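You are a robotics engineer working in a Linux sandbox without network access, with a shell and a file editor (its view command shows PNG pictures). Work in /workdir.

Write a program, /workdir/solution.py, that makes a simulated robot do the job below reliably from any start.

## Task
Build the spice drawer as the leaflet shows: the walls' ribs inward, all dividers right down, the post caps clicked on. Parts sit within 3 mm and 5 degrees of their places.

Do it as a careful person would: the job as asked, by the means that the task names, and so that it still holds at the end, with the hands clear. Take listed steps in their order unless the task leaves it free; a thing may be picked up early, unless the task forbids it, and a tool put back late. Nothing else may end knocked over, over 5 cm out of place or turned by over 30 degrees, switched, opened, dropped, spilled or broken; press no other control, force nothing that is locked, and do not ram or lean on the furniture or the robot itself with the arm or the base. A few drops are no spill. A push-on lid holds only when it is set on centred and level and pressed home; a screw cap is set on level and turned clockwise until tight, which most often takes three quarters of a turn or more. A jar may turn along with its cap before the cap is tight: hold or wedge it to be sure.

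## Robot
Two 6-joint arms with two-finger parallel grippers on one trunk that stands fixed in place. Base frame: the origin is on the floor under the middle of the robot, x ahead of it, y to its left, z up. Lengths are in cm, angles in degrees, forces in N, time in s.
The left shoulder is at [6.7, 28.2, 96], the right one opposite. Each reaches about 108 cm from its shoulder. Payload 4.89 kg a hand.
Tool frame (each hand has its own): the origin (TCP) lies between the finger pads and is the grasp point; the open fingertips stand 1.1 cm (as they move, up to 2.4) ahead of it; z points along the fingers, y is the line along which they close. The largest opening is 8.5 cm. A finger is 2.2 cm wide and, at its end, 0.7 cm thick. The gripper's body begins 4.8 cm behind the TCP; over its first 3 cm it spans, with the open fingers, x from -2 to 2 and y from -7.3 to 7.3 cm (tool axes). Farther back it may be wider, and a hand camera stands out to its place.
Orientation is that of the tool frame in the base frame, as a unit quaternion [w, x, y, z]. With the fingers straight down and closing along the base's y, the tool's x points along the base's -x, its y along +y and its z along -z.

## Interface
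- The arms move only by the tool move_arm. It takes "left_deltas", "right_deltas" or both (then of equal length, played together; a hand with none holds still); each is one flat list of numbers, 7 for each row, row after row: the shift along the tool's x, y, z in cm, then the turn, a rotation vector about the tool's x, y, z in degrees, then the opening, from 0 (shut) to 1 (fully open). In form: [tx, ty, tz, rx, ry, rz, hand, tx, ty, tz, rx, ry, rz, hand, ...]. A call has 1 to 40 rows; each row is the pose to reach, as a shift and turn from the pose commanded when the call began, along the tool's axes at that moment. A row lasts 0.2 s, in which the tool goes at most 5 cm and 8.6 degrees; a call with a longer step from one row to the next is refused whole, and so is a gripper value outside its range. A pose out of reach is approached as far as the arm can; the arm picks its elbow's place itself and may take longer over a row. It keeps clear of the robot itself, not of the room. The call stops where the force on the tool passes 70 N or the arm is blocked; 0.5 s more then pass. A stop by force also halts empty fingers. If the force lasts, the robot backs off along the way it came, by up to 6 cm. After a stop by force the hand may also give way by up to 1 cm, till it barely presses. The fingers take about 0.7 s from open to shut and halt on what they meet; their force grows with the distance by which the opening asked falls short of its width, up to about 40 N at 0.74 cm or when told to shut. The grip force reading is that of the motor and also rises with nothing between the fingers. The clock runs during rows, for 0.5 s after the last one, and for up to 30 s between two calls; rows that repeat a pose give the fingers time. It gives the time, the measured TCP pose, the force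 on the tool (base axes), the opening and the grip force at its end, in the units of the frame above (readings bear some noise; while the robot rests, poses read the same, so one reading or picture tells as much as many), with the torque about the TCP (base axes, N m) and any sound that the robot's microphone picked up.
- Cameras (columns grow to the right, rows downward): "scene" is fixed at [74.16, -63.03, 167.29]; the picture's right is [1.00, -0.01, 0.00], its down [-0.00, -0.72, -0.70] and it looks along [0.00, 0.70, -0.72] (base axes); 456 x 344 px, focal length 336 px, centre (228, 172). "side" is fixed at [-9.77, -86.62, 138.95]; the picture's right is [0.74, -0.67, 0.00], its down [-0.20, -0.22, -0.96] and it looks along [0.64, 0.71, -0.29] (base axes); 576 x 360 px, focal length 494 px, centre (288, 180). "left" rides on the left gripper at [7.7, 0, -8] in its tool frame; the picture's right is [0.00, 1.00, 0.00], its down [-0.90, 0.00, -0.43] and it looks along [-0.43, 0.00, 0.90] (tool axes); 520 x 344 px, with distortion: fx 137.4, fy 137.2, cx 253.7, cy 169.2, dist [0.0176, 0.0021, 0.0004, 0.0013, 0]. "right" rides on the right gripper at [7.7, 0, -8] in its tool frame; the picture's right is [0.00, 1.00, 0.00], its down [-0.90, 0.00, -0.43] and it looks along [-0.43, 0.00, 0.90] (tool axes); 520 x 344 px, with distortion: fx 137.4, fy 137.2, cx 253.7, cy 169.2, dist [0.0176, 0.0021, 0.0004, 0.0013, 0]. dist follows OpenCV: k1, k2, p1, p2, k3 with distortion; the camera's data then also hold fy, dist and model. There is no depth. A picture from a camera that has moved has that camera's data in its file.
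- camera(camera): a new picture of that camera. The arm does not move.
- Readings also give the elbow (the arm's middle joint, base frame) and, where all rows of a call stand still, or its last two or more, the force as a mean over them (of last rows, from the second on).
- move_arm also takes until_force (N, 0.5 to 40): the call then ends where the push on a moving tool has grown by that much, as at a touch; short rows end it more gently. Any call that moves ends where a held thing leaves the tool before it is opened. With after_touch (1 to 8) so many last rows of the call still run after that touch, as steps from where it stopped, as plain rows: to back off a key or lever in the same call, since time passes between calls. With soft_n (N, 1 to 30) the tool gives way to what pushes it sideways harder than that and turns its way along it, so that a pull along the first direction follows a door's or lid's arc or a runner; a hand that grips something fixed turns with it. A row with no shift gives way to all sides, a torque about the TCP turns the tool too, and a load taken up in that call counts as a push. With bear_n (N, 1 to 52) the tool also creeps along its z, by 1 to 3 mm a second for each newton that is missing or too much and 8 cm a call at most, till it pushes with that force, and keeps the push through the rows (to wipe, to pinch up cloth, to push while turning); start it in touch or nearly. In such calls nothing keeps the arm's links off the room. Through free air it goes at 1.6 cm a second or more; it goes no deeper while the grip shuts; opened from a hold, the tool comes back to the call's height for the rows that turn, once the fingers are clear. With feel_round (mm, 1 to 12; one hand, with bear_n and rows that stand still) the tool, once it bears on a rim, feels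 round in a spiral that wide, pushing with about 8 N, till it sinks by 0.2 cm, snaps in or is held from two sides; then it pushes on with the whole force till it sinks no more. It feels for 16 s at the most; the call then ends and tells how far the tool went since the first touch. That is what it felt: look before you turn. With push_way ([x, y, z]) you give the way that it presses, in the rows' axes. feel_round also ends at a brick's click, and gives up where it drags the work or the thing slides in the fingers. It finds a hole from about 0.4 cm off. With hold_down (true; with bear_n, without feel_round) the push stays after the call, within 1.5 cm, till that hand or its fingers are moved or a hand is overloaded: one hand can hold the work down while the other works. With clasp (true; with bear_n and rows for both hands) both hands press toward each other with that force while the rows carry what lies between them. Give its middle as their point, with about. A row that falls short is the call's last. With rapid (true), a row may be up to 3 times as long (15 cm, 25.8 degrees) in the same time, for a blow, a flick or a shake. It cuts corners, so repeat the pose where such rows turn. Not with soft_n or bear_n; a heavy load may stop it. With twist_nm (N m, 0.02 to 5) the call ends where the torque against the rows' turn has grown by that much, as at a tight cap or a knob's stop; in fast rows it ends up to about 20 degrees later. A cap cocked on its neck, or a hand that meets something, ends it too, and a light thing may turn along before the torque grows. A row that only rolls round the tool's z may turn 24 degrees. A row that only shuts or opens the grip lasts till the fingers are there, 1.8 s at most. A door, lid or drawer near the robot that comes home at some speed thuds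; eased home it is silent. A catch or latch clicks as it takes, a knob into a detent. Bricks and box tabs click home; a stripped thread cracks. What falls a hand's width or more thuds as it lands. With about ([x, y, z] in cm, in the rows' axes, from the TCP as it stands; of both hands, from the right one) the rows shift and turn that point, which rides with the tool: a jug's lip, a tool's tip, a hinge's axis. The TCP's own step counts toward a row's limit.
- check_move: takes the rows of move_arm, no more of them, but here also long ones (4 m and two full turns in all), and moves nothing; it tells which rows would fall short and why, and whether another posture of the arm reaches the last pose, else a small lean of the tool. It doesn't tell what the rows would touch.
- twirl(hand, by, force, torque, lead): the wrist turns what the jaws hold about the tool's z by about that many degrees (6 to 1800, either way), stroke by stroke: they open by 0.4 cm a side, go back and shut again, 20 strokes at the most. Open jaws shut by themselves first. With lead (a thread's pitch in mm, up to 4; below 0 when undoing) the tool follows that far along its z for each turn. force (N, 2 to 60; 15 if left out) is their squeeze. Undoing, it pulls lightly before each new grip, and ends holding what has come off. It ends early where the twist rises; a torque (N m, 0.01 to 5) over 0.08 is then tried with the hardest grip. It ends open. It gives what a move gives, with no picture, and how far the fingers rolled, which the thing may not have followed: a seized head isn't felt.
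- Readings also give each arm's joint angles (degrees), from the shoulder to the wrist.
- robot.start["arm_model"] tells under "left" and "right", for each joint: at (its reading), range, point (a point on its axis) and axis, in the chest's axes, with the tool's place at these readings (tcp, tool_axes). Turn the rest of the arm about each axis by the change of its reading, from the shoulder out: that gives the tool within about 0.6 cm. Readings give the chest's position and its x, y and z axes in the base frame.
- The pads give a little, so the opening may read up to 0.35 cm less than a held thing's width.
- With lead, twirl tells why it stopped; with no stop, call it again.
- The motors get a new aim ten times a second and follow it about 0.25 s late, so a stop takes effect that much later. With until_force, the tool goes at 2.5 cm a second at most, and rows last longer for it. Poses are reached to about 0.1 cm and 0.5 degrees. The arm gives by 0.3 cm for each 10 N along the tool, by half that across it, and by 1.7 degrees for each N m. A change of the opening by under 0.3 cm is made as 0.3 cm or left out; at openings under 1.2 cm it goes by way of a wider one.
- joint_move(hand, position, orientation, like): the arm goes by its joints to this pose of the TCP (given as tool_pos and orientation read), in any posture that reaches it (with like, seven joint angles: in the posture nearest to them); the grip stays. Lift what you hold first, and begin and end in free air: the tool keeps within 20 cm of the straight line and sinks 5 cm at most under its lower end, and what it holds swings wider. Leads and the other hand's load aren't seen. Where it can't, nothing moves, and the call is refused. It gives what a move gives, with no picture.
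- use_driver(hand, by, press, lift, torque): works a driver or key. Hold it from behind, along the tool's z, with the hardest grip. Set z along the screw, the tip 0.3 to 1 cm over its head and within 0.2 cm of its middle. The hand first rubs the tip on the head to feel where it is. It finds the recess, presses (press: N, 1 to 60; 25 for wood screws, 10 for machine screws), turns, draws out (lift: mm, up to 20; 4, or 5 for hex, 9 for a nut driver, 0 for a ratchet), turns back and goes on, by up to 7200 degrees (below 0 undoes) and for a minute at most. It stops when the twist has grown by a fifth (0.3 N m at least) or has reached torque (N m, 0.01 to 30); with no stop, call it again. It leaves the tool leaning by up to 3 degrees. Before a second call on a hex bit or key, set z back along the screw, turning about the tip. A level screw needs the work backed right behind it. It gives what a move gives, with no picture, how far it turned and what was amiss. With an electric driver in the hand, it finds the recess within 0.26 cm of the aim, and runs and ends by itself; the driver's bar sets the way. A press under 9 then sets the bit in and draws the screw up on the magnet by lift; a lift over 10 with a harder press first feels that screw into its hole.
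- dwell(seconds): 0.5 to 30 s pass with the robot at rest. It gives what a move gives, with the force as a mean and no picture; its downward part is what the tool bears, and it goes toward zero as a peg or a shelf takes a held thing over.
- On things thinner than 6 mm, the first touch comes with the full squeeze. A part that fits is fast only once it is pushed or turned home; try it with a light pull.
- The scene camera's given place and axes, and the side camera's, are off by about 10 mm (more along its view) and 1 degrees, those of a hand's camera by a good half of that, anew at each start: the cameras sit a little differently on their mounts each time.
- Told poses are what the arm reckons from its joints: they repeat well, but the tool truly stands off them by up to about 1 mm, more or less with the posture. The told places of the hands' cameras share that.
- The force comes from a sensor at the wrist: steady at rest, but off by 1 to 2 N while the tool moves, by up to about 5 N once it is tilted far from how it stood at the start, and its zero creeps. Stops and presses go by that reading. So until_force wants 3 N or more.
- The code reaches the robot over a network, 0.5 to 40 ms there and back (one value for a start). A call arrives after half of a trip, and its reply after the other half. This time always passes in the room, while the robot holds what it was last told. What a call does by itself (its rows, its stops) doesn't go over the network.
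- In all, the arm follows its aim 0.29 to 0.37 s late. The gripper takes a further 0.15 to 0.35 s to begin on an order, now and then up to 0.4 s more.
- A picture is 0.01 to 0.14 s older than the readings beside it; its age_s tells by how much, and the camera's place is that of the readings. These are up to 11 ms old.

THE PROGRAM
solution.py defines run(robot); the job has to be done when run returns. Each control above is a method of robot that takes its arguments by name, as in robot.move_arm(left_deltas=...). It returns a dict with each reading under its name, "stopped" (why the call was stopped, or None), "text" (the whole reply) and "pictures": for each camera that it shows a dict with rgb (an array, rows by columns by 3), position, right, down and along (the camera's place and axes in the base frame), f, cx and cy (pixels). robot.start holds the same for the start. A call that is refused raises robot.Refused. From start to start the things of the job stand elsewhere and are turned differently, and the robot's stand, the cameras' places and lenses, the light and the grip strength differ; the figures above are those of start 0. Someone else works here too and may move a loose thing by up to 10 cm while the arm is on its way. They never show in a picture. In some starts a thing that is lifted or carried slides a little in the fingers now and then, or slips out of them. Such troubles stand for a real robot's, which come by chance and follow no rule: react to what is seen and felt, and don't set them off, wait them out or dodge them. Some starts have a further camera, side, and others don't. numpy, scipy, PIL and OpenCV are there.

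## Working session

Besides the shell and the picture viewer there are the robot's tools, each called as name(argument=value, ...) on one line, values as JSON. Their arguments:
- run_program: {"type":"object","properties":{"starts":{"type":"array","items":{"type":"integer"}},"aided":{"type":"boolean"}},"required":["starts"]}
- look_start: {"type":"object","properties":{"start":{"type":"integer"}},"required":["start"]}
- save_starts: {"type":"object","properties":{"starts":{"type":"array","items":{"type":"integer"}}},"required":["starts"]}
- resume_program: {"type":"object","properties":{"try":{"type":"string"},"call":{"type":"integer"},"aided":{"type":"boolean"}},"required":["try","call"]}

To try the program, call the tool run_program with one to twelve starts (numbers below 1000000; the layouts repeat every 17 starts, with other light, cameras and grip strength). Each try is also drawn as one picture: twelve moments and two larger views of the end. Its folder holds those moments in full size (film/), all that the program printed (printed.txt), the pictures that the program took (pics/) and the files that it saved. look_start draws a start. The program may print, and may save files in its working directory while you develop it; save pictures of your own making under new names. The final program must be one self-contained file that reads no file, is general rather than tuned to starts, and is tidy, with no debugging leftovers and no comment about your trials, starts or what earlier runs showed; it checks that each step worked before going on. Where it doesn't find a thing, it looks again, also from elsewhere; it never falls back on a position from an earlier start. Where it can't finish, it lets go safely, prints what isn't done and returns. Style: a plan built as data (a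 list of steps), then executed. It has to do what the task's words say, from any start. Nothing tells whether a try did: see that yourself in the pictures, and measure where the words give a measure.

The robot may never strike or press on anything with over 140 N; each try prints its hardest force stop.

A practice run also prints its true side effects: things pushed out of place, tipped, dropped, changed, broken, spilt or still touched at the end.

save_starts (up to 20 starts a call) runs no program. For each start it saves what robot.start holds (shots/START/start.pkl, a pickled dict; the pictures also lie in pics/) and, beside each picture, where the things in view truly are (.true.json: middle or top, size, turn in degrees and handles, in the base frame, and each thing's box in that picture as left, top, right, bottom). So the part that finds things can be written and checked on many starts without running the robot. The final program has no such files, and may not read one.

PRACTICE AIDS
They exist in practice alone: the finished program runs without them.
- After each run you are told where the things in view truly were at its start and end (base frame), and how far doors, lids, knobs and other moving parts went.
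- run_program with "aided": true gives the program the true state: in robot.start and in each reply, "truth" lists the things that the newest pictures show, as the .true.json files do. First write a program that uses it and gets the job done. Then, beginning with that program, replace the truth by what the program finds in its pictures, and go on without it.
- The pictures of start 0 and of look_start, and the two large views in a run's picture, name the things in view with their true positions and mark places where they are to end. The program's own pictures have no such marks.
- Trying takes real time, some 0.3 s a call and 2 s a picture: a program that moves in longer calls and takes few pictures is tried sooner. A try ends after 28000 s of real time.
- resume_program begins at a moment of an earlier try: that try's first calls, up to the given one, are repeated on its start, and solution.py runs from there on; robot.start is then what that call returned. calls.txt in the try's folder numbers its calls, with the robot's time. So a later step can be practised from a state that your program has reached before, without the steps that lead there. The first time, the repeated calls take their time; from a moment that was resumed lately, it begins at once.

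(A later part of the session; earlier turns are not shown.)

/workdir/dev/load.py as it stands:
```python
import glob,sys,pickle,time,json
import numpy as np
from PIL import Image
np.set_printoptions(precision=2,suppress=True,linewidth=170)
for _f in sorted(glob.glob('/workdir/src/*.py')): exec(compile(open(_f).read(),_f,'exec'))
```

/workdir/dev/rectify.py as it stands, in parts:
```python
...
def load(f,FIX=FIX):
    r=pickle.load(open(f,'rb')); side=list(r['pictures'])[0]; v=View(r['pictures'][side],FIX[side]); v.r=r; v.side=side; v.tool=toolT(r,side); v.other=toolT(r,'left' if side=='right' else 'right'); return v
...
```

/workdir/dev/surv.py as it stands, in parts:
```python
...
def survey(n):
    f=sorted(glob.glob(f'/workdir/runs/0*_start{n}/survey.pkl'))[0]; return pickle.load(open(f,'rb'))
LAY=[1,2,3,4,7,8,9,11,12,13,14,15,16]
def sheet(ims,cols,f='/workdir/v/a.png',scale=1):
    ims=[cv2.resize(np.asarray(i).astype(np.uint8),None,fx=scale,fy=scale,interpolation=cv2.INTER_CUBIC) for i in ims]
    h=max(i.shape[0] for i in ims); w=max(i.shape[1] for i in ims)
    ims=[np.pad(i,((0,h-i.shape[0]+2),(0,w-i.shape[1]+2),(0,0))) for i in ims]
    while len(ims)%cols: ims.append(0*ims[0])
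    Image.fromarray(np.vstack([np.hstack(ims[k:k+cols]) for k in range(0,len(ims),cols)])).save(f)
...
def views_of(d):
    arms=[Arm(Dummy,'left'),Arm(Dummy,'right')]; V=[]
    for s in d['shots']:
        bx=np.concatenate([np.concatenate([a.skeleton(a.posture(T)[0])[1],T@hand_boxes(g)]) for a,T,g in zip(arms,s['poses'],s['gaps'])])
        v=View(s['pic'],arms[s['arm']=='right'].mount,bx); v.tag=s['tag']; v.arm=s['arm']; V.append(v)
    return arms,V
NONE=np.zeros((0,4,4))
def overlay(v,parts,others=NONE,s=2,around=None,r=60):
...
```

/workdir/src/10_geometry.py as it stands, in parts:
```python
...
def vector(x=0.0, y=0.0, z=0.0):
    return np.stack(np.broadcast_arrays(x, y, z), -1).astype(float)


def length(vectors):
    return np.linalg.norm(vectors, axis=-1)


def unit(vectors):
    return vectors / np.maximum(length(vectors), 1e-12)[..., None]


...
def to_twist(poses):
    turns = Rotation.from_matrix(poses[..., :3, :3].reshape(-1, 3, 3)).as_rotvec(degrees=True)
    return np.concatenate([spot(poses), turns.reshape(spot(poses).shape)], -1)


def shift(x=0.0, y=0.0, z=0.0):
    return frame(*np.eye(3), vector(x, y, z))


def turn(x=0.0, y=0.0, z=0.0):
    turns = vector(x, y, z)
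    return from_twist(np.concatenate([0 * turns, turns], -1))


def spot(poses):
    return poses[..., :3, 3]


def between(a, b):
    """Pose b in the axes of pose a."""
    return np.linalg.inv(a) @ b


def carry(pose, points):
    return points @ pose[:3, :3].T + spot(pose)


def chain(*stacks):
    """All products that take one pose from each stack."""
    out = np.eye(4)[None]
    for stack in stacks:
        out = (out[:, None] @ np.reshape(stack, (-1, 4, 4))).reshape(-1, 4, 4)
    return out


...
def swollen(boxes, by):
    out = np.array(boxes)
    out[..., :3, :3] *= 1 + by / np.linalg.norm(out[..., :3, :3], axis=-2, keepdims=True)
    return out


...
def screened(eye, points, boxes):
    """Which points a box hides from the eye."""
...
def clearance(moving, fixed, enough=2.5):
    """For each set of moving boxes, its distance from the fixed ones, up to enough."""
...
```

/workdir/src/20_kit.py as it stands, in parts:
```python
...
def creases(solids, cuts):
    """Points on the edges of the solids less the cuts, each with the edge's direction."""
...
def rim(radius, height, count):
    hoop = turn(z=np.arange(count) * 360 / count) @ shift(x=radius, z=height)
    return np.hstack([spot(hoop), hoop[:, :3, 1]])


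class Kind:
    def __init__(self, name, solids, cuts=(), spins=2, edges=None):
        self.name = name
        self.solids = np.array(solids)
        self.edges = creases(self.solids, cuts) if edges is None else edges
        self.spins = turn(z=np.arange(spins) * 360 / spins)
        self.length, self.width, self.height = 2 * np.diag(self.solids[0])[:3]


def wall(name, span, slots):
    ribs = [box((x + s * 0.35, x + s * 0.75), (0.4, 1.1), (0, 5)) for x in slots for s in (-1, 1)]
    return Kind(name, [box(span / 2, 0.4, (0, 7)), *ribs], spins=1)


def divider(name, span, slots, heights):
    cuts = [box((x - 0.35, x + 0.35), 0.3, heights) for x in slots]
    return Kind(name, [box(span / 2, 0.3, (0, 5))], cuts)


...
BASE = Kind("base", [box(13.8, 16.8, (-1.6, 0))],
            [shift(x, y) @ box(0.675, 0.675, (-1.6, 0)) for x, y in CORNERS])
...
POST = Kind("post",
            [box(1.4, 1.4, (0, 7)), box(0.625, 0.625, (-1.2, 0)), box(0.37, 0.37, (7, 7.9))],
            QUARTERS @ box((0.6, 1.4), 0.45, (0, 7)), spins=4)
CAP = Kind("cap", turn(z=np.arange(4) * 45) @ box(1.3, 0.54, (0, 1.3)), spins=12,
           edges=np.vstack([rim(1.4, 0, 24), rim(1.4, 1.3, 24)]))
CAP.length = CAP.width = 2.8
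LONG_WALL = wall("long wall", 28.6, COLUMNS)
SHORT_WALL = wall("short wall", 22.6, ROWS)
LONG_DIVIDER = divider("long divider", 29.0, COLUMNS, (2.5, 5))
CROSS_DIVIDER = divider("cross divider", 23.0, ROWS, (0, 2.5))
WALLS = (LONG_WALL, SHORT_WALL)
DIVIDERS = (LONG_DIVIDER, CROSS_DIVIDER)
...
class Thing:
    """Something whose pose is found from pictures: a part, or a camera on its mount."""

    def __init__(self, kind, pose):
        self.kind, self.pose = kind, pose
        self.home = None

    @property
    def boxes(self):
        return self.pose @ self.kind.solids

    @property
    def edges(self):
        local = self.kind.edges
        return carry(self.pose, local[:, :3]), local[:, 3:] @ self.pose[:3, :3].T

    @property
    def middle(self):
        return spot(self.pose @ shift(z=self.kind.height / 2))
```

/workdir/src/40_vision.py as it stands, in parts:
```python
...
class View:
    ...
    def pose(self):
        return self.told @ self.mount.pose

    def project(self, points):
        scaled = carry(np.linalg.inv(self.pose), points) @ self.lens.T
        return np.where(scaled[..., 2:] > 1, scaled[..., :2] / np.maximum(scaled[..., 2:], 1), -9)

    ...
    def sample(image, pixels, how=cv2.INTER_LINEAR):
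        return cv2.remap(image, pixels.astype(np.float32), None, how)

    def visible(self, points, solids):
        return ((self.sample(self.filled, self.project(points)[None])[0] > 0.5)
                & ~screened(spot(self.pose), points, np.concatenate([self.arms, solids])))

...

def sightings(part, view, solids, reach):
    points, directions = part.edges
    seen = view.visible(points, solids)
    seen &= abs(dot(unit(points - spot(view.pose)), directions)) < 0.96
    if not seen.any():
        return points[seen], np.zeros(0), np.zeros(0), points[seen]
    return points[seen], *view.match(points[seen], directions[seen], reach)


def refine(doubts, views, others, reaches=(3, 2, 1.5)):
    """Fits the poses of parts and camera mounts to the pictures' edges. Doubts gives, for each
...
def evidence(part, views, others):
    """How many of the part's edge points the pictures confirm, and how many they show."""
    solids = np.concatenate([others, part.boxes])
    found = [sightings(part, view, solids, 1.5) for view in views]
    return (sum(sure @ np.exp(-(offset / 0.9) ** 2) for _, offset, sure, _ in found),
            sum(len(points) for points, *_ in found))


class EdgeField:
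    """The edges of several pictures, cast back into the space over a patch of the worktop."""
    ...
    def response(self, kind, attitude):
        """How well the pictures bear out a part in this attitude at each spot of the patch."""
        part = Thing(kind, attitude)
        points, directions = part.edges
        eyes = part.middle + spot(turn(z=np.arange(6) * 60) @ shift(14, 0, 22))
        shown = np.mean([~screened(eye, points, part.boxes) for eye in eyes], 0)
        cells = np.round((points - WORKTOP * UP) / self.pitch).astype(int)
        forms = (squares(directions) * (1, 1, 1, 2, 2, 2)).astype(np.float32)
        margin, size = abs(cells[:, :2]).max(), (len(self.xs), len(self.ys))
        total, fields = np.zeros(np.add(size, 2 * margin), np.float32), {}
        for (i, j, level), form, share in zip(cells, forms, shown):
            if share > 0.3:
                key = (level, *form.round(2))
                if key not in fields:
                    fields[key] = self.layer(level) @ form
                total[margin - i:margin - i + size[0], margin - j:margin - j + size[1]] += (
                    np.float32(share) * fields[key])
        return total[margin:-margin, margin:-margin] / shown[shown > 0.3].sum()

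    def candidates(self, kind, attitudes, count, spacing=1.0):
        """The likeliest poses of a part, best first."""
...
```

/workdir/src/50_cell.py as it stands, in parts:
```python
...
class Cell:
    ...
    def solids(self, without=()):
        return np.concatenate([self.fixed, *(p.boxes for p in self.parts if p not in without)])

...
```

View /workdir/v/a.png

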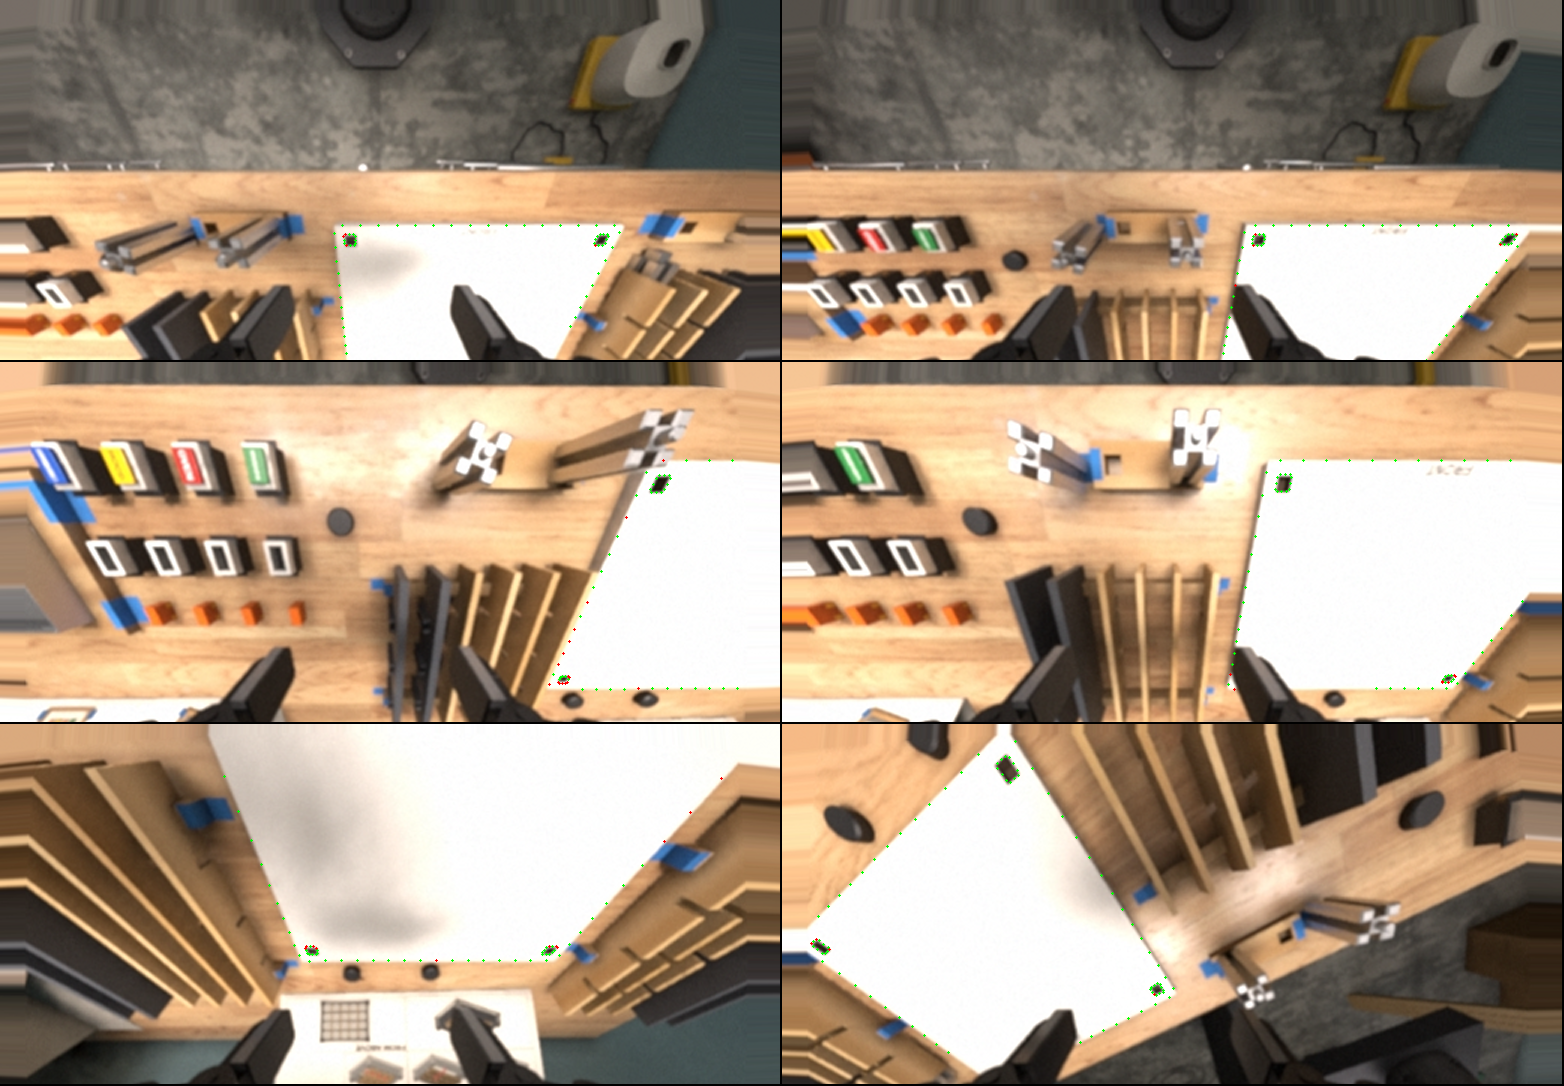

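```bash
cd /workdir; cat > dev/t_base2.py <<'E'
exec(open('/workdir/dev/load.py').read()); exec(open('/workdir/dev/surv.py').read())
cal=pickle.load(open('/workdir/v/cal.pkl','rb'))
for n in LAY[3:]:
    d=survey(n); arms,V=views_of(d); out=f'{n:2d}'
    for a,m in zip(arms,cal[n][0]):
      vs=[v for v in V if v.mount is a.mount]; out+=' |'
      for g in (1,2.2):
        for v in vs: v.image=(255*(np.maximum(v.image,0)/255)**g).astype(np.float32)
        a.mount.pose=m; b=Thing(BASE,cal[n][1])
        refine({b:(2,2,.04,.01,.01,3),a.mount:(.7,)*6},vs,NONE,(3,2,2,2))
        R=[]
        for v in vs:
            P,off,sure,rates=sightings(b,v,b.boxes,2); px=v.project(P); nrm=unit(v.project(P+.01*unit(rates))-px)
            hi=v.sample(v.image,(px+2*nrm)[None])[0].mean(1); lo=v.sample(v.image,(px-2*nrm)[None])[0].mean(1)
            L=carry(np.linalg.inv(b.pose),P); hole=(abs(L[:,0])<13)&(abs(L[:,1])<16)
            R.append(np.c_[off*np.sign(lo-hi),np.maximum(hi,lo),hole][sure>.3])
        R=np.vstack(R); out+=f' g{g}: out {np.median(R[R[:,2]==0,0]):5.2f} hole {np.median(R[R[:,2]==1,0]):5.2f} lvl {np.median(R[:,1]):3.0f} mz {spot(a.mount.pose)[2]:5.2f}'
    print(out)
E
python dev/t_base2.py
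```

```text
 4 | g1: out  0.06 hole  0.04 lvl 230 mz  0.08 g2.2: out -0.03 hole -0.33 lvl 204 mz  0.06 | g1: out  0.07 hole -0.04 lvl 223 mz  0.07 g2.2: out -0.03 hole -0.39 lvl 191 mz  0.06
 7 | g1: out  0.08 hole  0.02 lvl 228 mz -0.74 g2.2: out -0.03 hole -0.31 lvl 200 mz -0.75 | g1: out  0.06 hole -0.01 lvl 176 mz -0.60 g2.2: out -0.02 hole -0.34 lvl 114 mz -0.61
 8 | g1: out  0.03 hole -0.03 lvl 214 mz -0.57 g2.2: out -0.05 hole -0.38 lvl 174 mz -0.59 | g1: out  0.07 hole -0.02 lvl 205 mz  0.47 g2.2: out -0.01 hole -0.36 lvl 158 mz  0.47
 9 | g1: out  0.05 hole -0.04 lvl 224 mz  0.82 g2.2: out -0.02 hole -0.35 lvl 192 mz  0.81 | g1: out  0.04 hole -0.11 lvl 227 mz -0.57 g2.2: out -0.00 hole -0.37 lvl 198 mz -0.58
11 | g1: out  0.02 hole -0.10 lvl 241 mz -0.91 g2.2: out -0.04 hole -0.37 lvl 225 mz -0.92 | g1: out  0.09 hole -0.10 lvl 190 mz  1.21 g2.2: out  0.01 hole -0.37 lvl 134 mz  1.21
12 | g1: out  0.06 hole -0.11 lvl 220 mz -0.15 g2.2: out -0.01 hole -0.37 lvl 183 mz -0.16 | g1: out  0.07 hole -0.03 lvl 239 mz -0.44 g2.2: out -0.00 hole -0.33 lvl 222 mz -0.45
13 | g1: out  0.06 hole -0.10 lvl 232 mz  0.50 g2.2: out -0.01 hole -0.37 lvl 209 mz  0.49 | g1: out  0.38 hole  0.25 lvl 254 mz  0.47 g2.2: out  0.39 hole -0.00 lvl 253 mz  0.43
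14 | g1: out  0.05 hole -0.11 lvl 236 mz -0.93 g2.2: out -0.00 hole -0.37 lvl 215 mz -0.93 | g1: out  0.03 hole -0.13 lvl 222 mz -1.14 g2.2: out -0.03 hole -0.39 lvl 187 mz -1.15
15 | g1: out  0.08 hole -0.00 lvl 234 mz -0.75 g2.2: out -0.00 hole -0.33 lvl 213 mz -0.76 | g1: out  0.05 hole -0.07 lvl 213 mz -0.22 g2.2: out -0.02 hole -0.33 lvl 172 mz -0.22
16 | g1: out  0.12 hole  0.02 lvl 254 mz  0.13 g2.2: out  0.06 hole -0.29 lvl 253 mz  0.13 | g1: out  0.05 hole -0.10 lvl 245 mz -0.58 g2.2: out  0.00 hole -0.38 lvl 235 mz -0.58
```

```bash
cd /workdir; cat >> dev/surv.py <<'E'
def calibrated(n):
    cal=pickle.load(open('/workdir/v/cal.pkl','rb')); d=survey(n); arms,V=views_of(d)
    for a,m in zip(arms,cal[n][0]):
        a.mount.pose=m; vs=[v for v in V if v.mount is a.mount]; b=Thing(BASE,cal[n][1])
        refine({b:(2,2,.04,.01,.01,3),a.mount:(.7,)*6},vs,NONE,(2,1.5))
        for v in vs: v.told=cal[n][1]@np.linalg.inv(b.pose)@v.told
    return d,[v for v in V if v.tag!='park'],Thing(BASE,cal[n][1])
def truth_err(p,d):
    name={'post':'corner post','cap':'post cap'}.get(p.kind.name,p.kind.name)
    c=spot(p.pose@{POST:shift(z=3.35),LONG_WALL:shift(0,.35,3.5),SHORT_WALL:shift(0,.35,3.5)}.get(p.kind,shift(z=p.kind.height/2)))
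    e=[c-t['centre'] for t in d['truth'] if t['name']==name]; return min(e,key=length)
E
cat > dev/t_det.py <<'E'
exec(open('/workdir/dev/load.py').read()); exec(open('/workdir/dev/surv.py').read())
for n in map(int,sys.argv[1:]):
    d,V,base=calibrated(n); t=time.time(); c=spot(base.pose)[:2]
    F=EdgeField(V,c-(24,52),c+(26,52)); parts=[base]
    for kind,cnt in ((LONG_WALL,2),(LONG_DIVIDER,3),(SHORT_WALL,2),(CROSS_DIVIDER,4),(CAP,4)):
        A=shift(z=91.6)@turn(z=[-1.5,-.7,0,.7,1.5,179.3,180,180.7][:8 if kind in WALLS else 5]) if kind is not CAP else shift(z=[91.,92.6])
        C=F.candidates(kind,A,14,1.5); out=[]
        for T,s in zip(C,F.scores):
            p=Thing(kind,T); O=np.concatenate([q.boxes for q in parts])
            if clearance(p.boxes[None],O)[0]<-.4: continue
            refine({p:(1,.5,.1,3,.3,1) if kind is not CAP else (1,1,.1,.1,.1,.1)},V,O); e=evidence(p,V,O)
            out.append((e[0]/max(e[1],1),s,p))
        out.sort(key=lambda o:-o[0])
        print(n,kind.name,' '.join(f'{o[0]:.2f}/{o[1]:.2f}/{length(truth_err(o[2],d)):.1f}' for o in out[:cnt+3]))
        if kind is CAP: print([ (spot(o[2].pose)-spot(base.pose)).round(1).tolist() for o in out[:5]])
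        parts+=[o[2] for o in out[:cnt]]
    print(time.time()-t)
E
python dev/t_det.py 3 13 7
```

```text
3 long wall 0.45/0.59/0.1 0.37/0.49/0.1 0.23/0.65/54.6 0.21/0.71/11.5 0.20/0.65/54.6
3 long divider 0.48/2.26/0.1 0.47/1.34/0.1 0.45/1.58/0.1 0.39/1.15/43.2 0.38/1.93/5.8 0.37/1.60/5.9
3 short wall 0.57/0.52/0.0 0.52/0.52/0.0 0.23/0.69/14.4 0.20/0.73/15.1 0.19/0.51/15.4
3 cross divider 0.58/2.60/0.1 0.46/1.51/0.1 0.42/2.07/5.8 0.39/1.61/5.0 0.39/1.55/0.1 0.34/1.46/5.3 0.34/1.59/11.6
3 cap 0.61/3.30/78.8 0.56/3.25/0.2 0.50/2.79/43.8 0.50/2.23/61.7 0.21/1.59/59.2 0.19/1.78/71.2 0.18/1.92/57.4
[[-10.4, -41.9, -1.7], [-11.2, 36.9, -1.8], [17.6, 3.8, -1.8], [18.1, -17.4, -1.8], [-13.5, -22.3, -1.5]]
8.451592922210693
13 long wall 0.56/0.58/0.2 0.40/0.42/5.7 0.39/0.42/5.8 0.25/0.71/54.7 0.23/0.69/54.7
13 long divider 0.52/2.08/0.1 0.49/1.27/0.1 0.44/1.35/0.2 0.43/1.75/5.8 0.41/1.55/5.9 0.39/1.04/5.8
13 short wall 0.23/0.75/14.4 0.22/0.56/15.5 0.22/0.72/15.3 0.19/0.60/18.3 0.18/0.50/10.8
13 cross divider 0.54/1.35/0.2 0.53/1.79/0.1 0.36/1.41/5.1
13 cap 0.65/2.30/0.1 0.47/2.61/44.2 0.46/2.56/87.7 0.44/2.03/55.2 0.20/1.33/25.1 0.19/1.55/23.5 0.18/2.04/23.2
[[-0.3, 41.6, -1.8], [17.2, 1.1, -1.7], [-8.7, -45.6, -1.8], [17.5, -10.6, -1.7], [9.7, 18.7, -1.6]]
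7.559099435806274
7 long wall 0.45/0.58/0.1 0.31/0.47/6.0 0.26/0.79/54.6 0.23/0.76/54.7 0.21/0.70/53.8
7 long divider 0.52/2.34/0.1 0.46/1.29/0.1 0.43/1.57/0.2 0.40/2.00/5.9 0.38/1.19/43.2 0.37/1.66/5.8
7 short wall 0.37/0.52/68.9 0.24/0.85/14.4 0.22/0.84/15.3 0.21/0.60/15.3 0.20/0.54/11.9
7 cross divider 0.60/1.62/0.2 0.59/1.96/0.2 0.44/1.77/3.5 0.43/1.65/5.5
7 cap 0.69/2.98/0.2 0.48/2.44/53.7 0.47/2.79/84.9 0.46/2.49/37.3 0.20/1.71/63.3 0.19/1.73/60.3 0.18/1.55/19.3
[[-8.0, 40.7, -1.9], [17.0, -6.8, -1.8], [-4.8, -44.1, -1.8], [18.1, 14.1, -1.7], [-13.6, -22.3, -1.5]]
7.7419188022613525
```

```bash
cd /workdir; cat > dev/t_det.py <<'E'
exec(open('/workdir/dev/load.py').read()); exec(open('/workdir/dev/surv.py').read())
for n in map(int,sys.argv[1:]):
    d,V,base=calibrated(n); t=time.time(); c=spot(base.pose)[:2]
    F=EdgeField(V,c-(24,52),c+(26,52)); parts=[base]
    for kinds in (DIVIDERS,WALLS):
      pool=[]; O=np.concatenate([q.boxes for q in parts])
      for kind in kinds:
        A=shift(z=91.6)@turn(z=[-1.5,-.7,0,.7,1.5])
        k0=Kind('',kind.solids[:1]); k0.edges=k0.edges[k0.edges[:,2]>k0.height-2.2]
        C=F.candidates(k0,A,300,1.0); ok=clearance(C[:,None]@k0.solids,swollen(O,.6))>0
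        C,S=C[ok][:20],F.scores[ok][:20]
        for T,s in zip(C,S):
          for spin in (turn(z=[0,180]) if kind in WALLS else [np.eye(4)]):
            p=Thing(kind,T@spin); vs=sorted(V,key=lambda v:length(spot(v.pose)-p.middle))[:9]
            refine({p:(1,.5,.1,3,.3,1)},vs,O); p.vs=vs; p.s=s; pool.append(p)
      out=''
      while pool:
        O=np.concatenate([q.boxes for q in parts])
        for p in pool: e=evidence(p,p.vs,O); p.e=e[0]/max(e[1],1)
        pool.sort(key=lambda p:-p.e*p.kind.length**.5); p=pool[0]
        lose=[q for q in pool[1:] if clearance(q.boxes[None,:1],swollen(p.boxes[:1],.6))[0]<0]
        rival=[q for q in lose if q.kind is not p.kind or length(to_twist(between(p.pose,q.pose)))>2][:1]
        out+=f' {p.kind.name[0]}{p.e:.2f}/{p.s:.1f}/{length(truth_err(p,d)):.1f}'+''.join(f'({q.kind.name[0]}{q.e:.2f})' for q in rival)
        pool=[q for q in pool[1:] if q not in lose]; parts.append(p)
        if sum(q.kind in kinds for q in parts)==(8 if kinds is DIVIDERS else 5): parts.pop(); break
      print(n,out)
    pickle.dump([(p.kind.name,p.pose) for p in parts],open(f'/workdir/v/plates{n}.pkl','wb'))
print(time.time()-t)
E
python dev/t_det.py 1 2 3 4 7 8 & python dev/t_det.py 9 11 12 13 14 15 16 > v/o2.txt; wait; cat v/o2.txt
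```

```text
1  c0.62/4.4/0.0(l0.40) l0.54/3.8/0.1(l0.43) l0.54/3.3/0.2(l0.44) c0.55/3.3/0.2(c0.49) c0.57/3.0/0.1(c0.38) c0.53/3.6/0.0(c0.45) c0.48/2.5/50.2
1  s0.62/1.4/0.1(l0.54) l0.53/1.6/0.0(s0.51) s0.56/2.0/0.1(l0.46) l0.39/1.7/0.0(s0.38) l0.23/1.4/11.2(l0.17)
2  l0.50/3.4/0.1(l0.40) l0.51/2.9/0.3(c0.48) c0.54/2.6/0.2(c0.44) c0.51/3.8/0.1(l0.34) c0.51/2.7/0.1(c0.41) c0.46/2.4/0.1
2  s0.51/1.3/0.1(l0.42) l0.45/1.3/0.1(s0.42) s0.43/1.5/0.1(l0.33) l0.36/1.3/0.1(s0.33)
3  c0.59/3.5/0.1(l0.39) l0.50/2.7/0.2(c0.43) c0.53/2.7/0.1(c0.43) l0.48/3.1/0.2(c0.42) l0.47/3.8/0.2(l0.40) c0.53/2.4/0.1(c0.36)
3  s0.61/1.3/0.0(s0.20) s0.54/1.5/0.0(l0.46) l0.46/1.7/0.1(s0.42) l0.42/1.9/0.1(s0.39) l0.28/1.2/55.2(s0.29)
4  c0.58/3.7/0.1(l0.39) l0.51/3.4/0.2(l0.40) l0.51/3.0/0.2(c0.47) c0.57/2.8/0.1(c0.48) c0.58/2.4/0.1 c0.57/2.7/0.1(c0.42)
4  s0.64/1.1/0.1(s0.20) s0.57/1.6/0.1(l0.48) l0.49/1.7/0.2(s0.47) l0.44/1.8/0.2(s0.42) l0.22/1.2/9.1(l0.22)
7  l0.50/3.7/0.1(l0.39) l0.48/3.2/0.2(l0.40) c0.54/3.7/0.1(l0.37) c0.57/3.2/0.2(c0.46) c0.57/2.9/0.2(c0.45) c0.52/2.5/0.1 c0.46/2.5/50.2
7  s0.57/1.3/0.1(s0.21) l0.47/1.6/0.0(s0.44) s0.47/1.7/0.1(l0.40) l0.36/1.8/0.1(s0.35) l0.22/1.3/9.6(l0.21)
8  l0.53/4.0/0.2(l0.43) c0.59/4.5/0.0(l0.39) l0.51/2.9/0.2(c0.45) c0.57/3.1/0.2(c0.45) c0.57/2.9/0.0 c0.52/3.4/0.0(c0.48)
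8  l0.53/1.7/0.1(s0.50) s0.59/1.5/0.1(l0.49) s0.52/1.9/0.1(l0.40) l0.42/1.8/0.1(s0.40) l0.21/1.2/56.7(s0.21)
8.223840713500977
9  l0.54/3.8/0.2(l0.44) c0.61/4.7/0.1(l0.41) c0.63/3.5/0.1(l0.43) l0.54/3.5/0.1(l0.45) c0.59/3.1/0.1 c0.62/2.7/0.1
9  s0.65/1.3/0.1(s0.23) l0.52/1.9/0.1(s0.48) s0.58/1.7/0.1(l0.50) l0.46/2.0/0.1(s0.43) l0.25/1.3/55.2(l0.23)
11  l0.57/4.0/0.1(l0.44) l0.57/3.2/0.1(l0.42) c0.58/3.2/0.0(c0.47) c0.56/4.5/0.1(l0.36) c0.57/3.4/0.1(c0.47) c0.56/2.9/0.1(c0.37)
11  l0.54/1.5/0.1(s0.51) s0.59/1.5/0.2(l0.49) s0.52/1.9/0.2(l0.40) l0.46/1.7/0.1(s0.42) l0.25/1.2/56.6(l0.16)
12  l0.58/3.4/0.1(l0.45) l0.58/2.8/0.1(c0.52) l0.58/4.1/0.1(l0.46) c0.57/3.7/0.1(l0.40) c0.56/3.2/0.2(c0.41) c0.51/2.7/0.1 c0.48/2.8/0.2(c0.38)
12  l0.56/1.7/0.0(s0.54) s0.62/1.3/0.2(s0.22) l0.51/2.0/0.0(s0.49) s0.56/1.8/0.1(l0.47) l0.25/1.4/8.9(l0.24)
13  l0.56/3.1/0.2(l0.47) l0.53/2.6/0.2(l0.45) c0.54/2.2/50.2 c0.46/2.8/0.1(l0.35) c0.50/2.5/0.2 c0.46/3.2/0.1(l0.32) c0.39/2.1/0.1
13  l0.59/1.6/0.2(s0.56) l0.48/1.6/0.1(s0.45) s0.50/1.1/0.1(s0.15) s0.42/1.3/0.2(l0.37) l0.26/1.2/9.0(l0.21)
14  l0.63/3.1/0.2(c0.46) l0.59/4.4/0.2(l0.49) l0.60/3.6/0.3(c0.49) c0.64/4.6/0.1(l0.42) c0.60/3.7/0.1(l0.45) c0.64/3.2/0.1(c0.47) c0.60/2.9/0.1
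14  l0.62/2.0/0.1(s0.59) s0.65/1.5/0.1(s0.21) s0.62/1.9/0.1(l0.54) l0.54/2.4/0.1(s0.51) l0.24/1.5/9.7(l0.23)
15  c0.62/4.6/0.0(l0.41) l0.54/3.8/0.1(l0.44) l0.52/3.4/0.2(l0.42) c0.57/3.5/0.1(l0.43) c0.59/3.2/0.0(c0.53) c0.58/2.9/0.1 c0.47/2.6/50.3(c0.40)
15  s0.64/1.3/0.1(l0.57) s0.58/1.9/0.1(l0.48) l0.51/1.6/0.1(s0.48) l0.39/1.8/0.1(s0.38) l0.25/1.2/56.7(l0.25)
16  c0.64/4.2/0.1(l0.43) c0.61/3.3/0.1(l0.42) c0.64/3.0/0.1(c0.52) c0.61/2.6/0.1 l0.53/3.7/0.2(l0.43) l0.48/2.8/0.2(c0.47) c0.49/2.4/50.2
16  s0.64/1.5/0.1(l0.56) l0.53/1.9/0.1(s0.51) s0.59/1.7/0.1(l0.50) l0.49/2.0/0.1(s0.46) l0.26/1.2/56.8(s0.27)
9.61087942123413
```

```bash
cd /workdir; python - <<'E'
s=open('src/20_kit.py').read()
s=s.replace('''    def __init__(self, name, solids, cuts=(), spins=2, edges=None):
        self.name = name
        self.solids = np.array(solids)
        self.edges = creases(self.solids, cuts) if edges is None else edges
        self.spins = turn(z=np.arange(spins) * 360 / spins)
        self.length, self.width, self.height = 2 * np.diag(self.solids[0])[:3]
''','''    """The shape of a part. Spins leave it as it is; flips leave it nearly so."""

    def __init__(self, name, solids, cuts=(), spins=2, edges=None, wooden=None):
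        self.name, self.wooden = name, wooden
        self.solids = np.array(solids)
        self.length, self.width, self.height = 2 * np.diag(self.solids[0])[:3]
        self.edges = creases(self.solids, cuts) if edges is None else edges
        self.outline = creases(self.solids[:1], ()) if self.width < 1 else self.edges
        self.spins = turn(z=np.arange(spins) * 360 / spins)
        self.flips = chain(turn(z=[0, 180] if spins == 1 else 0),
                           [np.eye(4), shift(z=self.height) @ turn(y=180)])
''')
s=s.replace("*ribs], spins=1)","*ribs], spins=1, wooden=False)").replace("(0, 5))], cuts)","(0, 5))], cuts, wooden=True)")
s=s.replace("rim(1.4, 1.3, 24)]))","rim(1.4, 1.3, 24)]), wooden=False)")
s=s.replace('''    @property
    def edges(self):
        local = self.kind.edges
        return carry(self.pose, local[:, :3]), local[:, 3:] @ self.pose[:3, :3].T

''','')
open('src/20_kit.py','w').write(s)
s=open('src/40_vision.py').read()
s=s.replace('''def sightings(part, view, solids, reach):
    points, directions = part.edges''','''def placed(edges, pose):
    return carry(pose, edges[:, :3]), edges[:, 3:] @ pose[:3, :3].T


def sightings(part, view, solids, reach):
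    points, directions = placed(part.kind.edges, part.pose)''')
s=s.replace('''        points, directions = part.edges
''','''        points, directions = placed(kind.outline, attitude)
''')
s=s.replace("shift(14, 0, 22))","shift(12, 0, 22))")
s=s.replace('''        shown = np.mean([~screened(eye, points, part.boxes) for eye in eyes], 0)
''','''        shown = np.mean([~screened(eye, points, part.boxes) for eye in eyes], 0) ** 2
''').replace("share > 0.3","share > 0.2").replace("shown > 0.3","shown > 0.2")
open('src/40_vision.py','w').write(s)
E
cat > dev/t_post.py <<'E'
exec(open('/workdir/dev/load.py').read()); exec(open('/workdir/dev/surv.py').read())
def grounded(kind,A,z):
    B=A[:,None]@kind.solids; low=(B[...,2,3]-abs(B[...,2,:3]).sum(-1)).min(1); return shift(z=z-low)@A
def woodness(p,V):
    P=carry(p.pose,vector(0,0,np.linspace(1,6,6))); out=[]
    for v in V:
        c=v.sample(v.image,v.project(P)[None])[0][v.visible(P,NONE)]; out+=list((c[:,0]-c[:,2])/(c[:,0]+c[:,2]+20))
    return np.percentile(out,30)
for n in map(int,sys.argv[1:]):
    d,V,base=calibrated(n); t=time.time(); c=spot(base.pose)[:2]
    parts=[base]
    K={k.name:k for k in WALLS+DIVIDERS}
    for tt in d['truth']:
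        if tt['name'] in K:
            k=K[tt['name']]; p=Thing(k,shift(*tt['centre'])@turn(z=tt['yaw'])@shift(.1,-.35*(k in WALLS),-k.height/2)); refine({p:(1,.5,.1,3,.3,1)},V,NONE); parts.append(p)
    O=np.concatenate([q.boxes for q in parts])
    F=EdgeField(V,c-(24,52),c+(3,52))
    A=np.concatenate([chain(shift(z=[92.2,92.6]),turn(z=np.arange(0,90,15))),
        grounded(POST,chain(turn(z=np.arange(0,360,12)),turn(y=[28,66,78]),turn(z=[0,22,45,67]),shift(z=-3.5)),91),
        grounded(POST,chain(turn(z=np.arange(0,180,9)),turn(y=90),shift(z=-3.5)),91)])
    C=F.candidates(POST,A,300,1.0); t1=time.time(); ok=clearance(C[:,None]@POST.solids,O)>-.7
    C,S=C[ok][:30],F.scores[ok][:30]; pool=[]
    for k,(T,s) in enumerate(zip(C,S)):
        p=Thing(POST,T); p.vs=sorted(V,key=lambda v:length(spot(v.pose)-p.middle))[:7]
        refine({p:(.7,.7,.7,8,8,12)},p.vs,O,(3,3,2,2,1.5)); e=evidence(p,p.vs,O); p.e=e[0]/max(e[1],1); p.s=s; p.k=k; pool.append(p)
    out=''; pool.sort(key=lambda p:-p.e); got=[]
    while pool and len(got)<6:
        p=pool[0]; got.append(p); pool=[q for q in pool[1:] if clearance(q.boxes[None],p.boxes)[0]>-.4]
        out+=f' | {p.e:.2f} #{p.k} s{p.s:.1f} e{length(truth_err(p,d)):.1f} t{np.degrees(np.arccos(p.pose[2,2])):.0f} w{woodness(p,p.vs):.2f}'
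    print(n,out,round(t1-t),flush=True)
    pickle.dump([(p.kind.name,p.pose) for p in parts+got],open(f'/workdir/v/parts{n}.pkl','wb'))
E
export OMP_NUM_THREADS=1 OPENBLAS_NUM_THREADS=1; python dev/t_post.py 1 2 3 4 7 8 & python dev/t_post.py 9 11 12 13 14 15 16 > v/o2.txt; wait; cat v/o2.txt
```

```text
1  | 0.50 #14 s0.9 e0.1 t0 w0.02 | 0.49 #0 s1.9 e0.0 t74 w-0.01 | 0.46 #1 s1.8 e0.1 t85 w-0.01 | 0.46 #2 s1.8 e0.2 t89 w-0.01 | 0.27 #10 s1.1 e7.1 t89 w0.22 | 0.27 #16 s0.8 e9.0 t86 w0.21 10
2  | 0.48 #20 s0.6 e0.1 t0 w0.00 | 0.47 #4 s0.9 e0.1 t0 w-0.02 | 0.45 #2 s1.0 e0.1 t0 w-0.00 | 0.44 #5 s0.8 e0.1 t0 w-0.01 | 0.24 #7 s0.7 e6.8 t88 w0.25 | 0.21 #18 s0.6 e23.5 t93 w0.19 11
3  | 0.49 #0 s1.9 e0.1 t79 w-0.05 | 0.43 #1 s1.9 e0.5 t75 w-0.05 | 0.42 #2 s1.5 e0.0 t74 w-0.04 | 0.31 #7 s1.0 e6.9 t92 w0.21 | 0.24 #11 s0.8 e9.4 t89 w0.21 | 0.22 #25 s0.7 e19.8 t91 w0.16 10
4  | 0.53 #0 s1.9 e0.1 t81 w0.01 | 0.51 #6 s0.9 e0.1 t0 w0.07 | 0.44 #9 s0.9 e0.2 t0 w0.01 | 0.43 #7 s0.9 e0.2 t0 w0.02 | 0.27 #5 s1.0 e7.4 t89 w0.27 | 0.25 #28 s0.7 e21.0 t93 w0.17 9
7  | 0.48 #7 s0.8 e0.1 t0 w0.06 | 0.44 #5 s0.9 e0.0 t1 w0.12 | 0.44 #4 s0.9 e0.1 t0 w0.05 | 0.41 #0 s1.3 e0.3 t90 w-0.02 | 0.25 #10 s0.7 e10.2 t69 w0.22 | 0.25 #8 s0.8 e6.5 t88 w0.26 10
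8  | 0.48 #2 s1.2 e0.1 t26 w0.02 | 0.48 #5 s1.0 e0.1 t0 w0.01 | 0.47 #9 s0.9 e0.1 t0 w0.02 | 0.44 #7 s1.0 e0.1 t1 w-0.01 | 0.25 #18 s0.7 e15.6 t81 w0.12 | 0.23 #11 s0.7 e22.3 t75 w0.18 10
9  | 0.52 #5 s1.0 e0.2 t0 w-0.06 | 0.52 #6 s1.0 e0.1 t0 w-0.00 | 0.51 #7 s1.0 e0.2 t1 w0.01 | 0.49 #0 s1.4 e0.3 t89 w-0.09 | 0.25 #28 s0.7 e11.3 t86 w0.12 | 0.24 #25 s0.7 e19.3 t91 w0.15 11
11  | 0.51 #15 s0.7 e0.2 t0 w-0.01 | 0.50 #5 s0.8 e0.2 t0 w0.01 | 0.50 #3 s1.0 e0.1 t0 w0.01 | 0.49 #4 s0.8 e0.2 t0 w0.09 | 0.27 #22 s0.7 e6.7 t87 w0.13 | 0.27 #26 s0.7 e15.7 t93 w0.17 10
12  | 0.56 #7 s0.9 e0.1 t0 w-0.01 | 0.52 #5 s1.0 e0.1 t0 w0.01 | 0.45 #0 s2.0 e0.2 t89 w0.00 | 0.42 #1 s1.6 e0.3 t89 w0.00 | 0.29 #12 s0.9 e6.3 t92 w0.26 | 0.28 #26 s0.7 e16.5 t95 w0.18 8
13  | 0.53 #3 s1.0 e0.1 t0 w0.06 | 0.52 #0 s1.4 e0.2 t88 w0.04 | 0.38 #16 s0.7 e0.1 t1 w0.06 | 0.34 #6 s0.8 e0.1 t1 w0.07 | 0.27 #5 s0.8 e21.2 t89 w0.26 | 0.26 #24 s0.6 e22.5 t93 w0.25 8
14  | 0.56 #8 s1.1 e0.1 t0 w0.04 | 0.53 #4 s1.2 e0.1 t0 w0.06 | 0.47 #1 s1.6 e0.3 t89 w-0.03 | 0.45 #0 s2.5 e0.3 t86 w-0.02 | 0.30 #11 s1.0 e6.8 t94 w0.20 | 0.30 #28 s0.8 e16.0 t93 w0.19 9
15  | 0.53 #10 s1.0 e0.1 t0 w0.06 | 0.48 #9 s1.0 e0.1 t0 w0.06 | 0.46 #13 s0.8 e0.0 t1 w0.04 | 0.33 #2 s1.3 e1.7 t86 w0.01 | 0.26 #12 s0.8 e13.9 t90 w0.21 | 0.26 #25 s0.8 e11.0 t90 w0.20 12
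16  | 0.54 #25 s0.8 e0.0 t0 w0.01 | 0.53 #16 s0.9 e0.1 t0 w0.09 | 0.50 #12 s0.9 e0.2 t33 w-0.01 | 0.50 #8 s1.0 e0.1 t0 w0.02 | 0.34 #7 s1.0 e7.3 t92 w0.23 | 0.28 #1 s1.2 e8.0 t89 w0.17 9
```

```bash
cd /workdir; cat > dev/t_show.py <<'E'
exec(open('/workdir/dev/load.py').read()); exec(open('/workdir/dev/surv.py').read())
K={k.name:k for k in (BASE,POST,CAP,*WALLS,*DIVIDERS)}; ims=[]
for n in map(int,sys.argv[1:]):
    d,V,base=calibrated(n); parts=[Thing(K[k],T) for k,T in pickle.load(open(f'/workdir/v/parts{n}.pkl','rb'))]
    O=np.concatenate([q.boxes for q in parts[:12]])
    for p in parts[12:16]:
        if p.pose[2,2]>.98 or length(truth_err(p,d))>3: continue
        vs=sorted(V,key=lambda v:length(spot(v.pose)-p.middle))[:7]; E=[]; Q=[]
        for f in POST.flips:
            best=[]
            for dz in (-.3,0,.3):
                q=Thing(POST,p.pose@f@shift(z=dz)); refine({q:(.7,.7,.7,8,8,12)},vs,O,(2,2,1.5,1.5)); e=evidence(q,vs,O); best.append((e[0]-.25*e[1],e[0]/e[1],q))
            b=max(best,key=lambda b:b[0]); E.append(b[:2]); Q.append(b[2])
        q=Q[int(E[1][0]>E[0][0])]
        print(n,np.array(E).ravel(),truth_err(q,d),'axis',q.pose[:3,2],'roll',q.pose[2,:2])
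        vs.sort(key=lambda v:-evidence(q,[v],O)[1])
        for v in vs[:1]: ims+= [overlay(v,[],O,4,q.middle,38),overlay(v,[q],O,4,q.middle,38)]
sheet(ims,6,scale=.85)
E
python dev/t_show.py 1 3 4 7 8 9 12 13 14 15 16
```

```text
1 [137.12   0.49 111.71   0.45] [-0.01  0.02 -0.03] axis [ 0.64 -0.71  0.28] roll [-0.96 -0.01]
1 [112.11   0.46  92.47   0.43] [-0.01 -0.02 -0.08] axis [-0.32  0.94  0.09] roll [-1.  0.]
1 [158.3    0.45 177.14   0.48] [-0.05  0.04 -0.05] axis [-0.   -1.   -0.01] roll [1.   0.02]
3 [142.58   0.5  111.28   0.45] [-0.04 -0.09  0.06] axis [ 0.98 -0.    0.19] roll [-0.98 -0.01]
3 [100.16   0.43  81.24   0.4 ] [ 0.01 -0.08  0.47] axis [0.96 0.06 0.26] roll [-0.96 -0.03]
3 [89.4   0.42 63.02  0.37] [-0.01 -0.05  0.02] axis [ 0.32 -0.9   0.28] roll [-0.96 -0.08]
4 [136.78   0.54 122.03   0.52] [-0.14 -0.14  0.02] axis [0.99 0.01 0.13] roll [-0.99 -0.01]
7 [ 89.9    0.41 111.68   0.45] [-0.1  -0.06 -0.04] axis [ 0.39 -0.92  0.01] roll [1.   0.04]
8 [102.33   0.48  91.1    0.46] [ 0.   0.  -0.1] axis [0.44 0.   0.9 ] roll [-0.25  0.36]
9 [92.66  0.5  67.52  0.42] [ 0.1  -0.25  0.02] axis [1.   0.01 0.02] roll [-0.99 -0.12]
12 [109.63   0.45 126.41   0.49] [-0.02  0.03 -0.02] axis [ 0.98 -0.18 -0.02] roll [1.   0.01]
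12 [115.26   0.42 145.87   0.47] [ 0.07  0.04 -0.06] axis [ 0.19 -0.98 -0.02] roll [1.   0.03]
13 [105.82   0.53  82.6    0.46] [ 0.06 -0.16  0.02] axis [ 1.   -0.01  0.03] roll [-1.   -0.02]
14 [163.73   0.47 194.41   0.53] [-0.16 -0.02  0.05] axis [ 0.28 -0.96 -0.01] roll [1.   0.01]
14 [157.69   0.47 180.5    0.52] [-0.08 -0.08 -0.03] axis [ 0.97 -0.24 -0.04] roll [1.   0.02]
15 [45.13  0.33 46.71  0.34] [ 0.51 -0.75 -1.19] axis [-0.15 -0.98 -0.09] roll [ 0.99 -0.15]
16 [122.2    0.5  114.98   0.5 ] [-0.06 -0.09 -0.15] axis [0.54 0.08 0.84] roll [-0.07  0.54]
```

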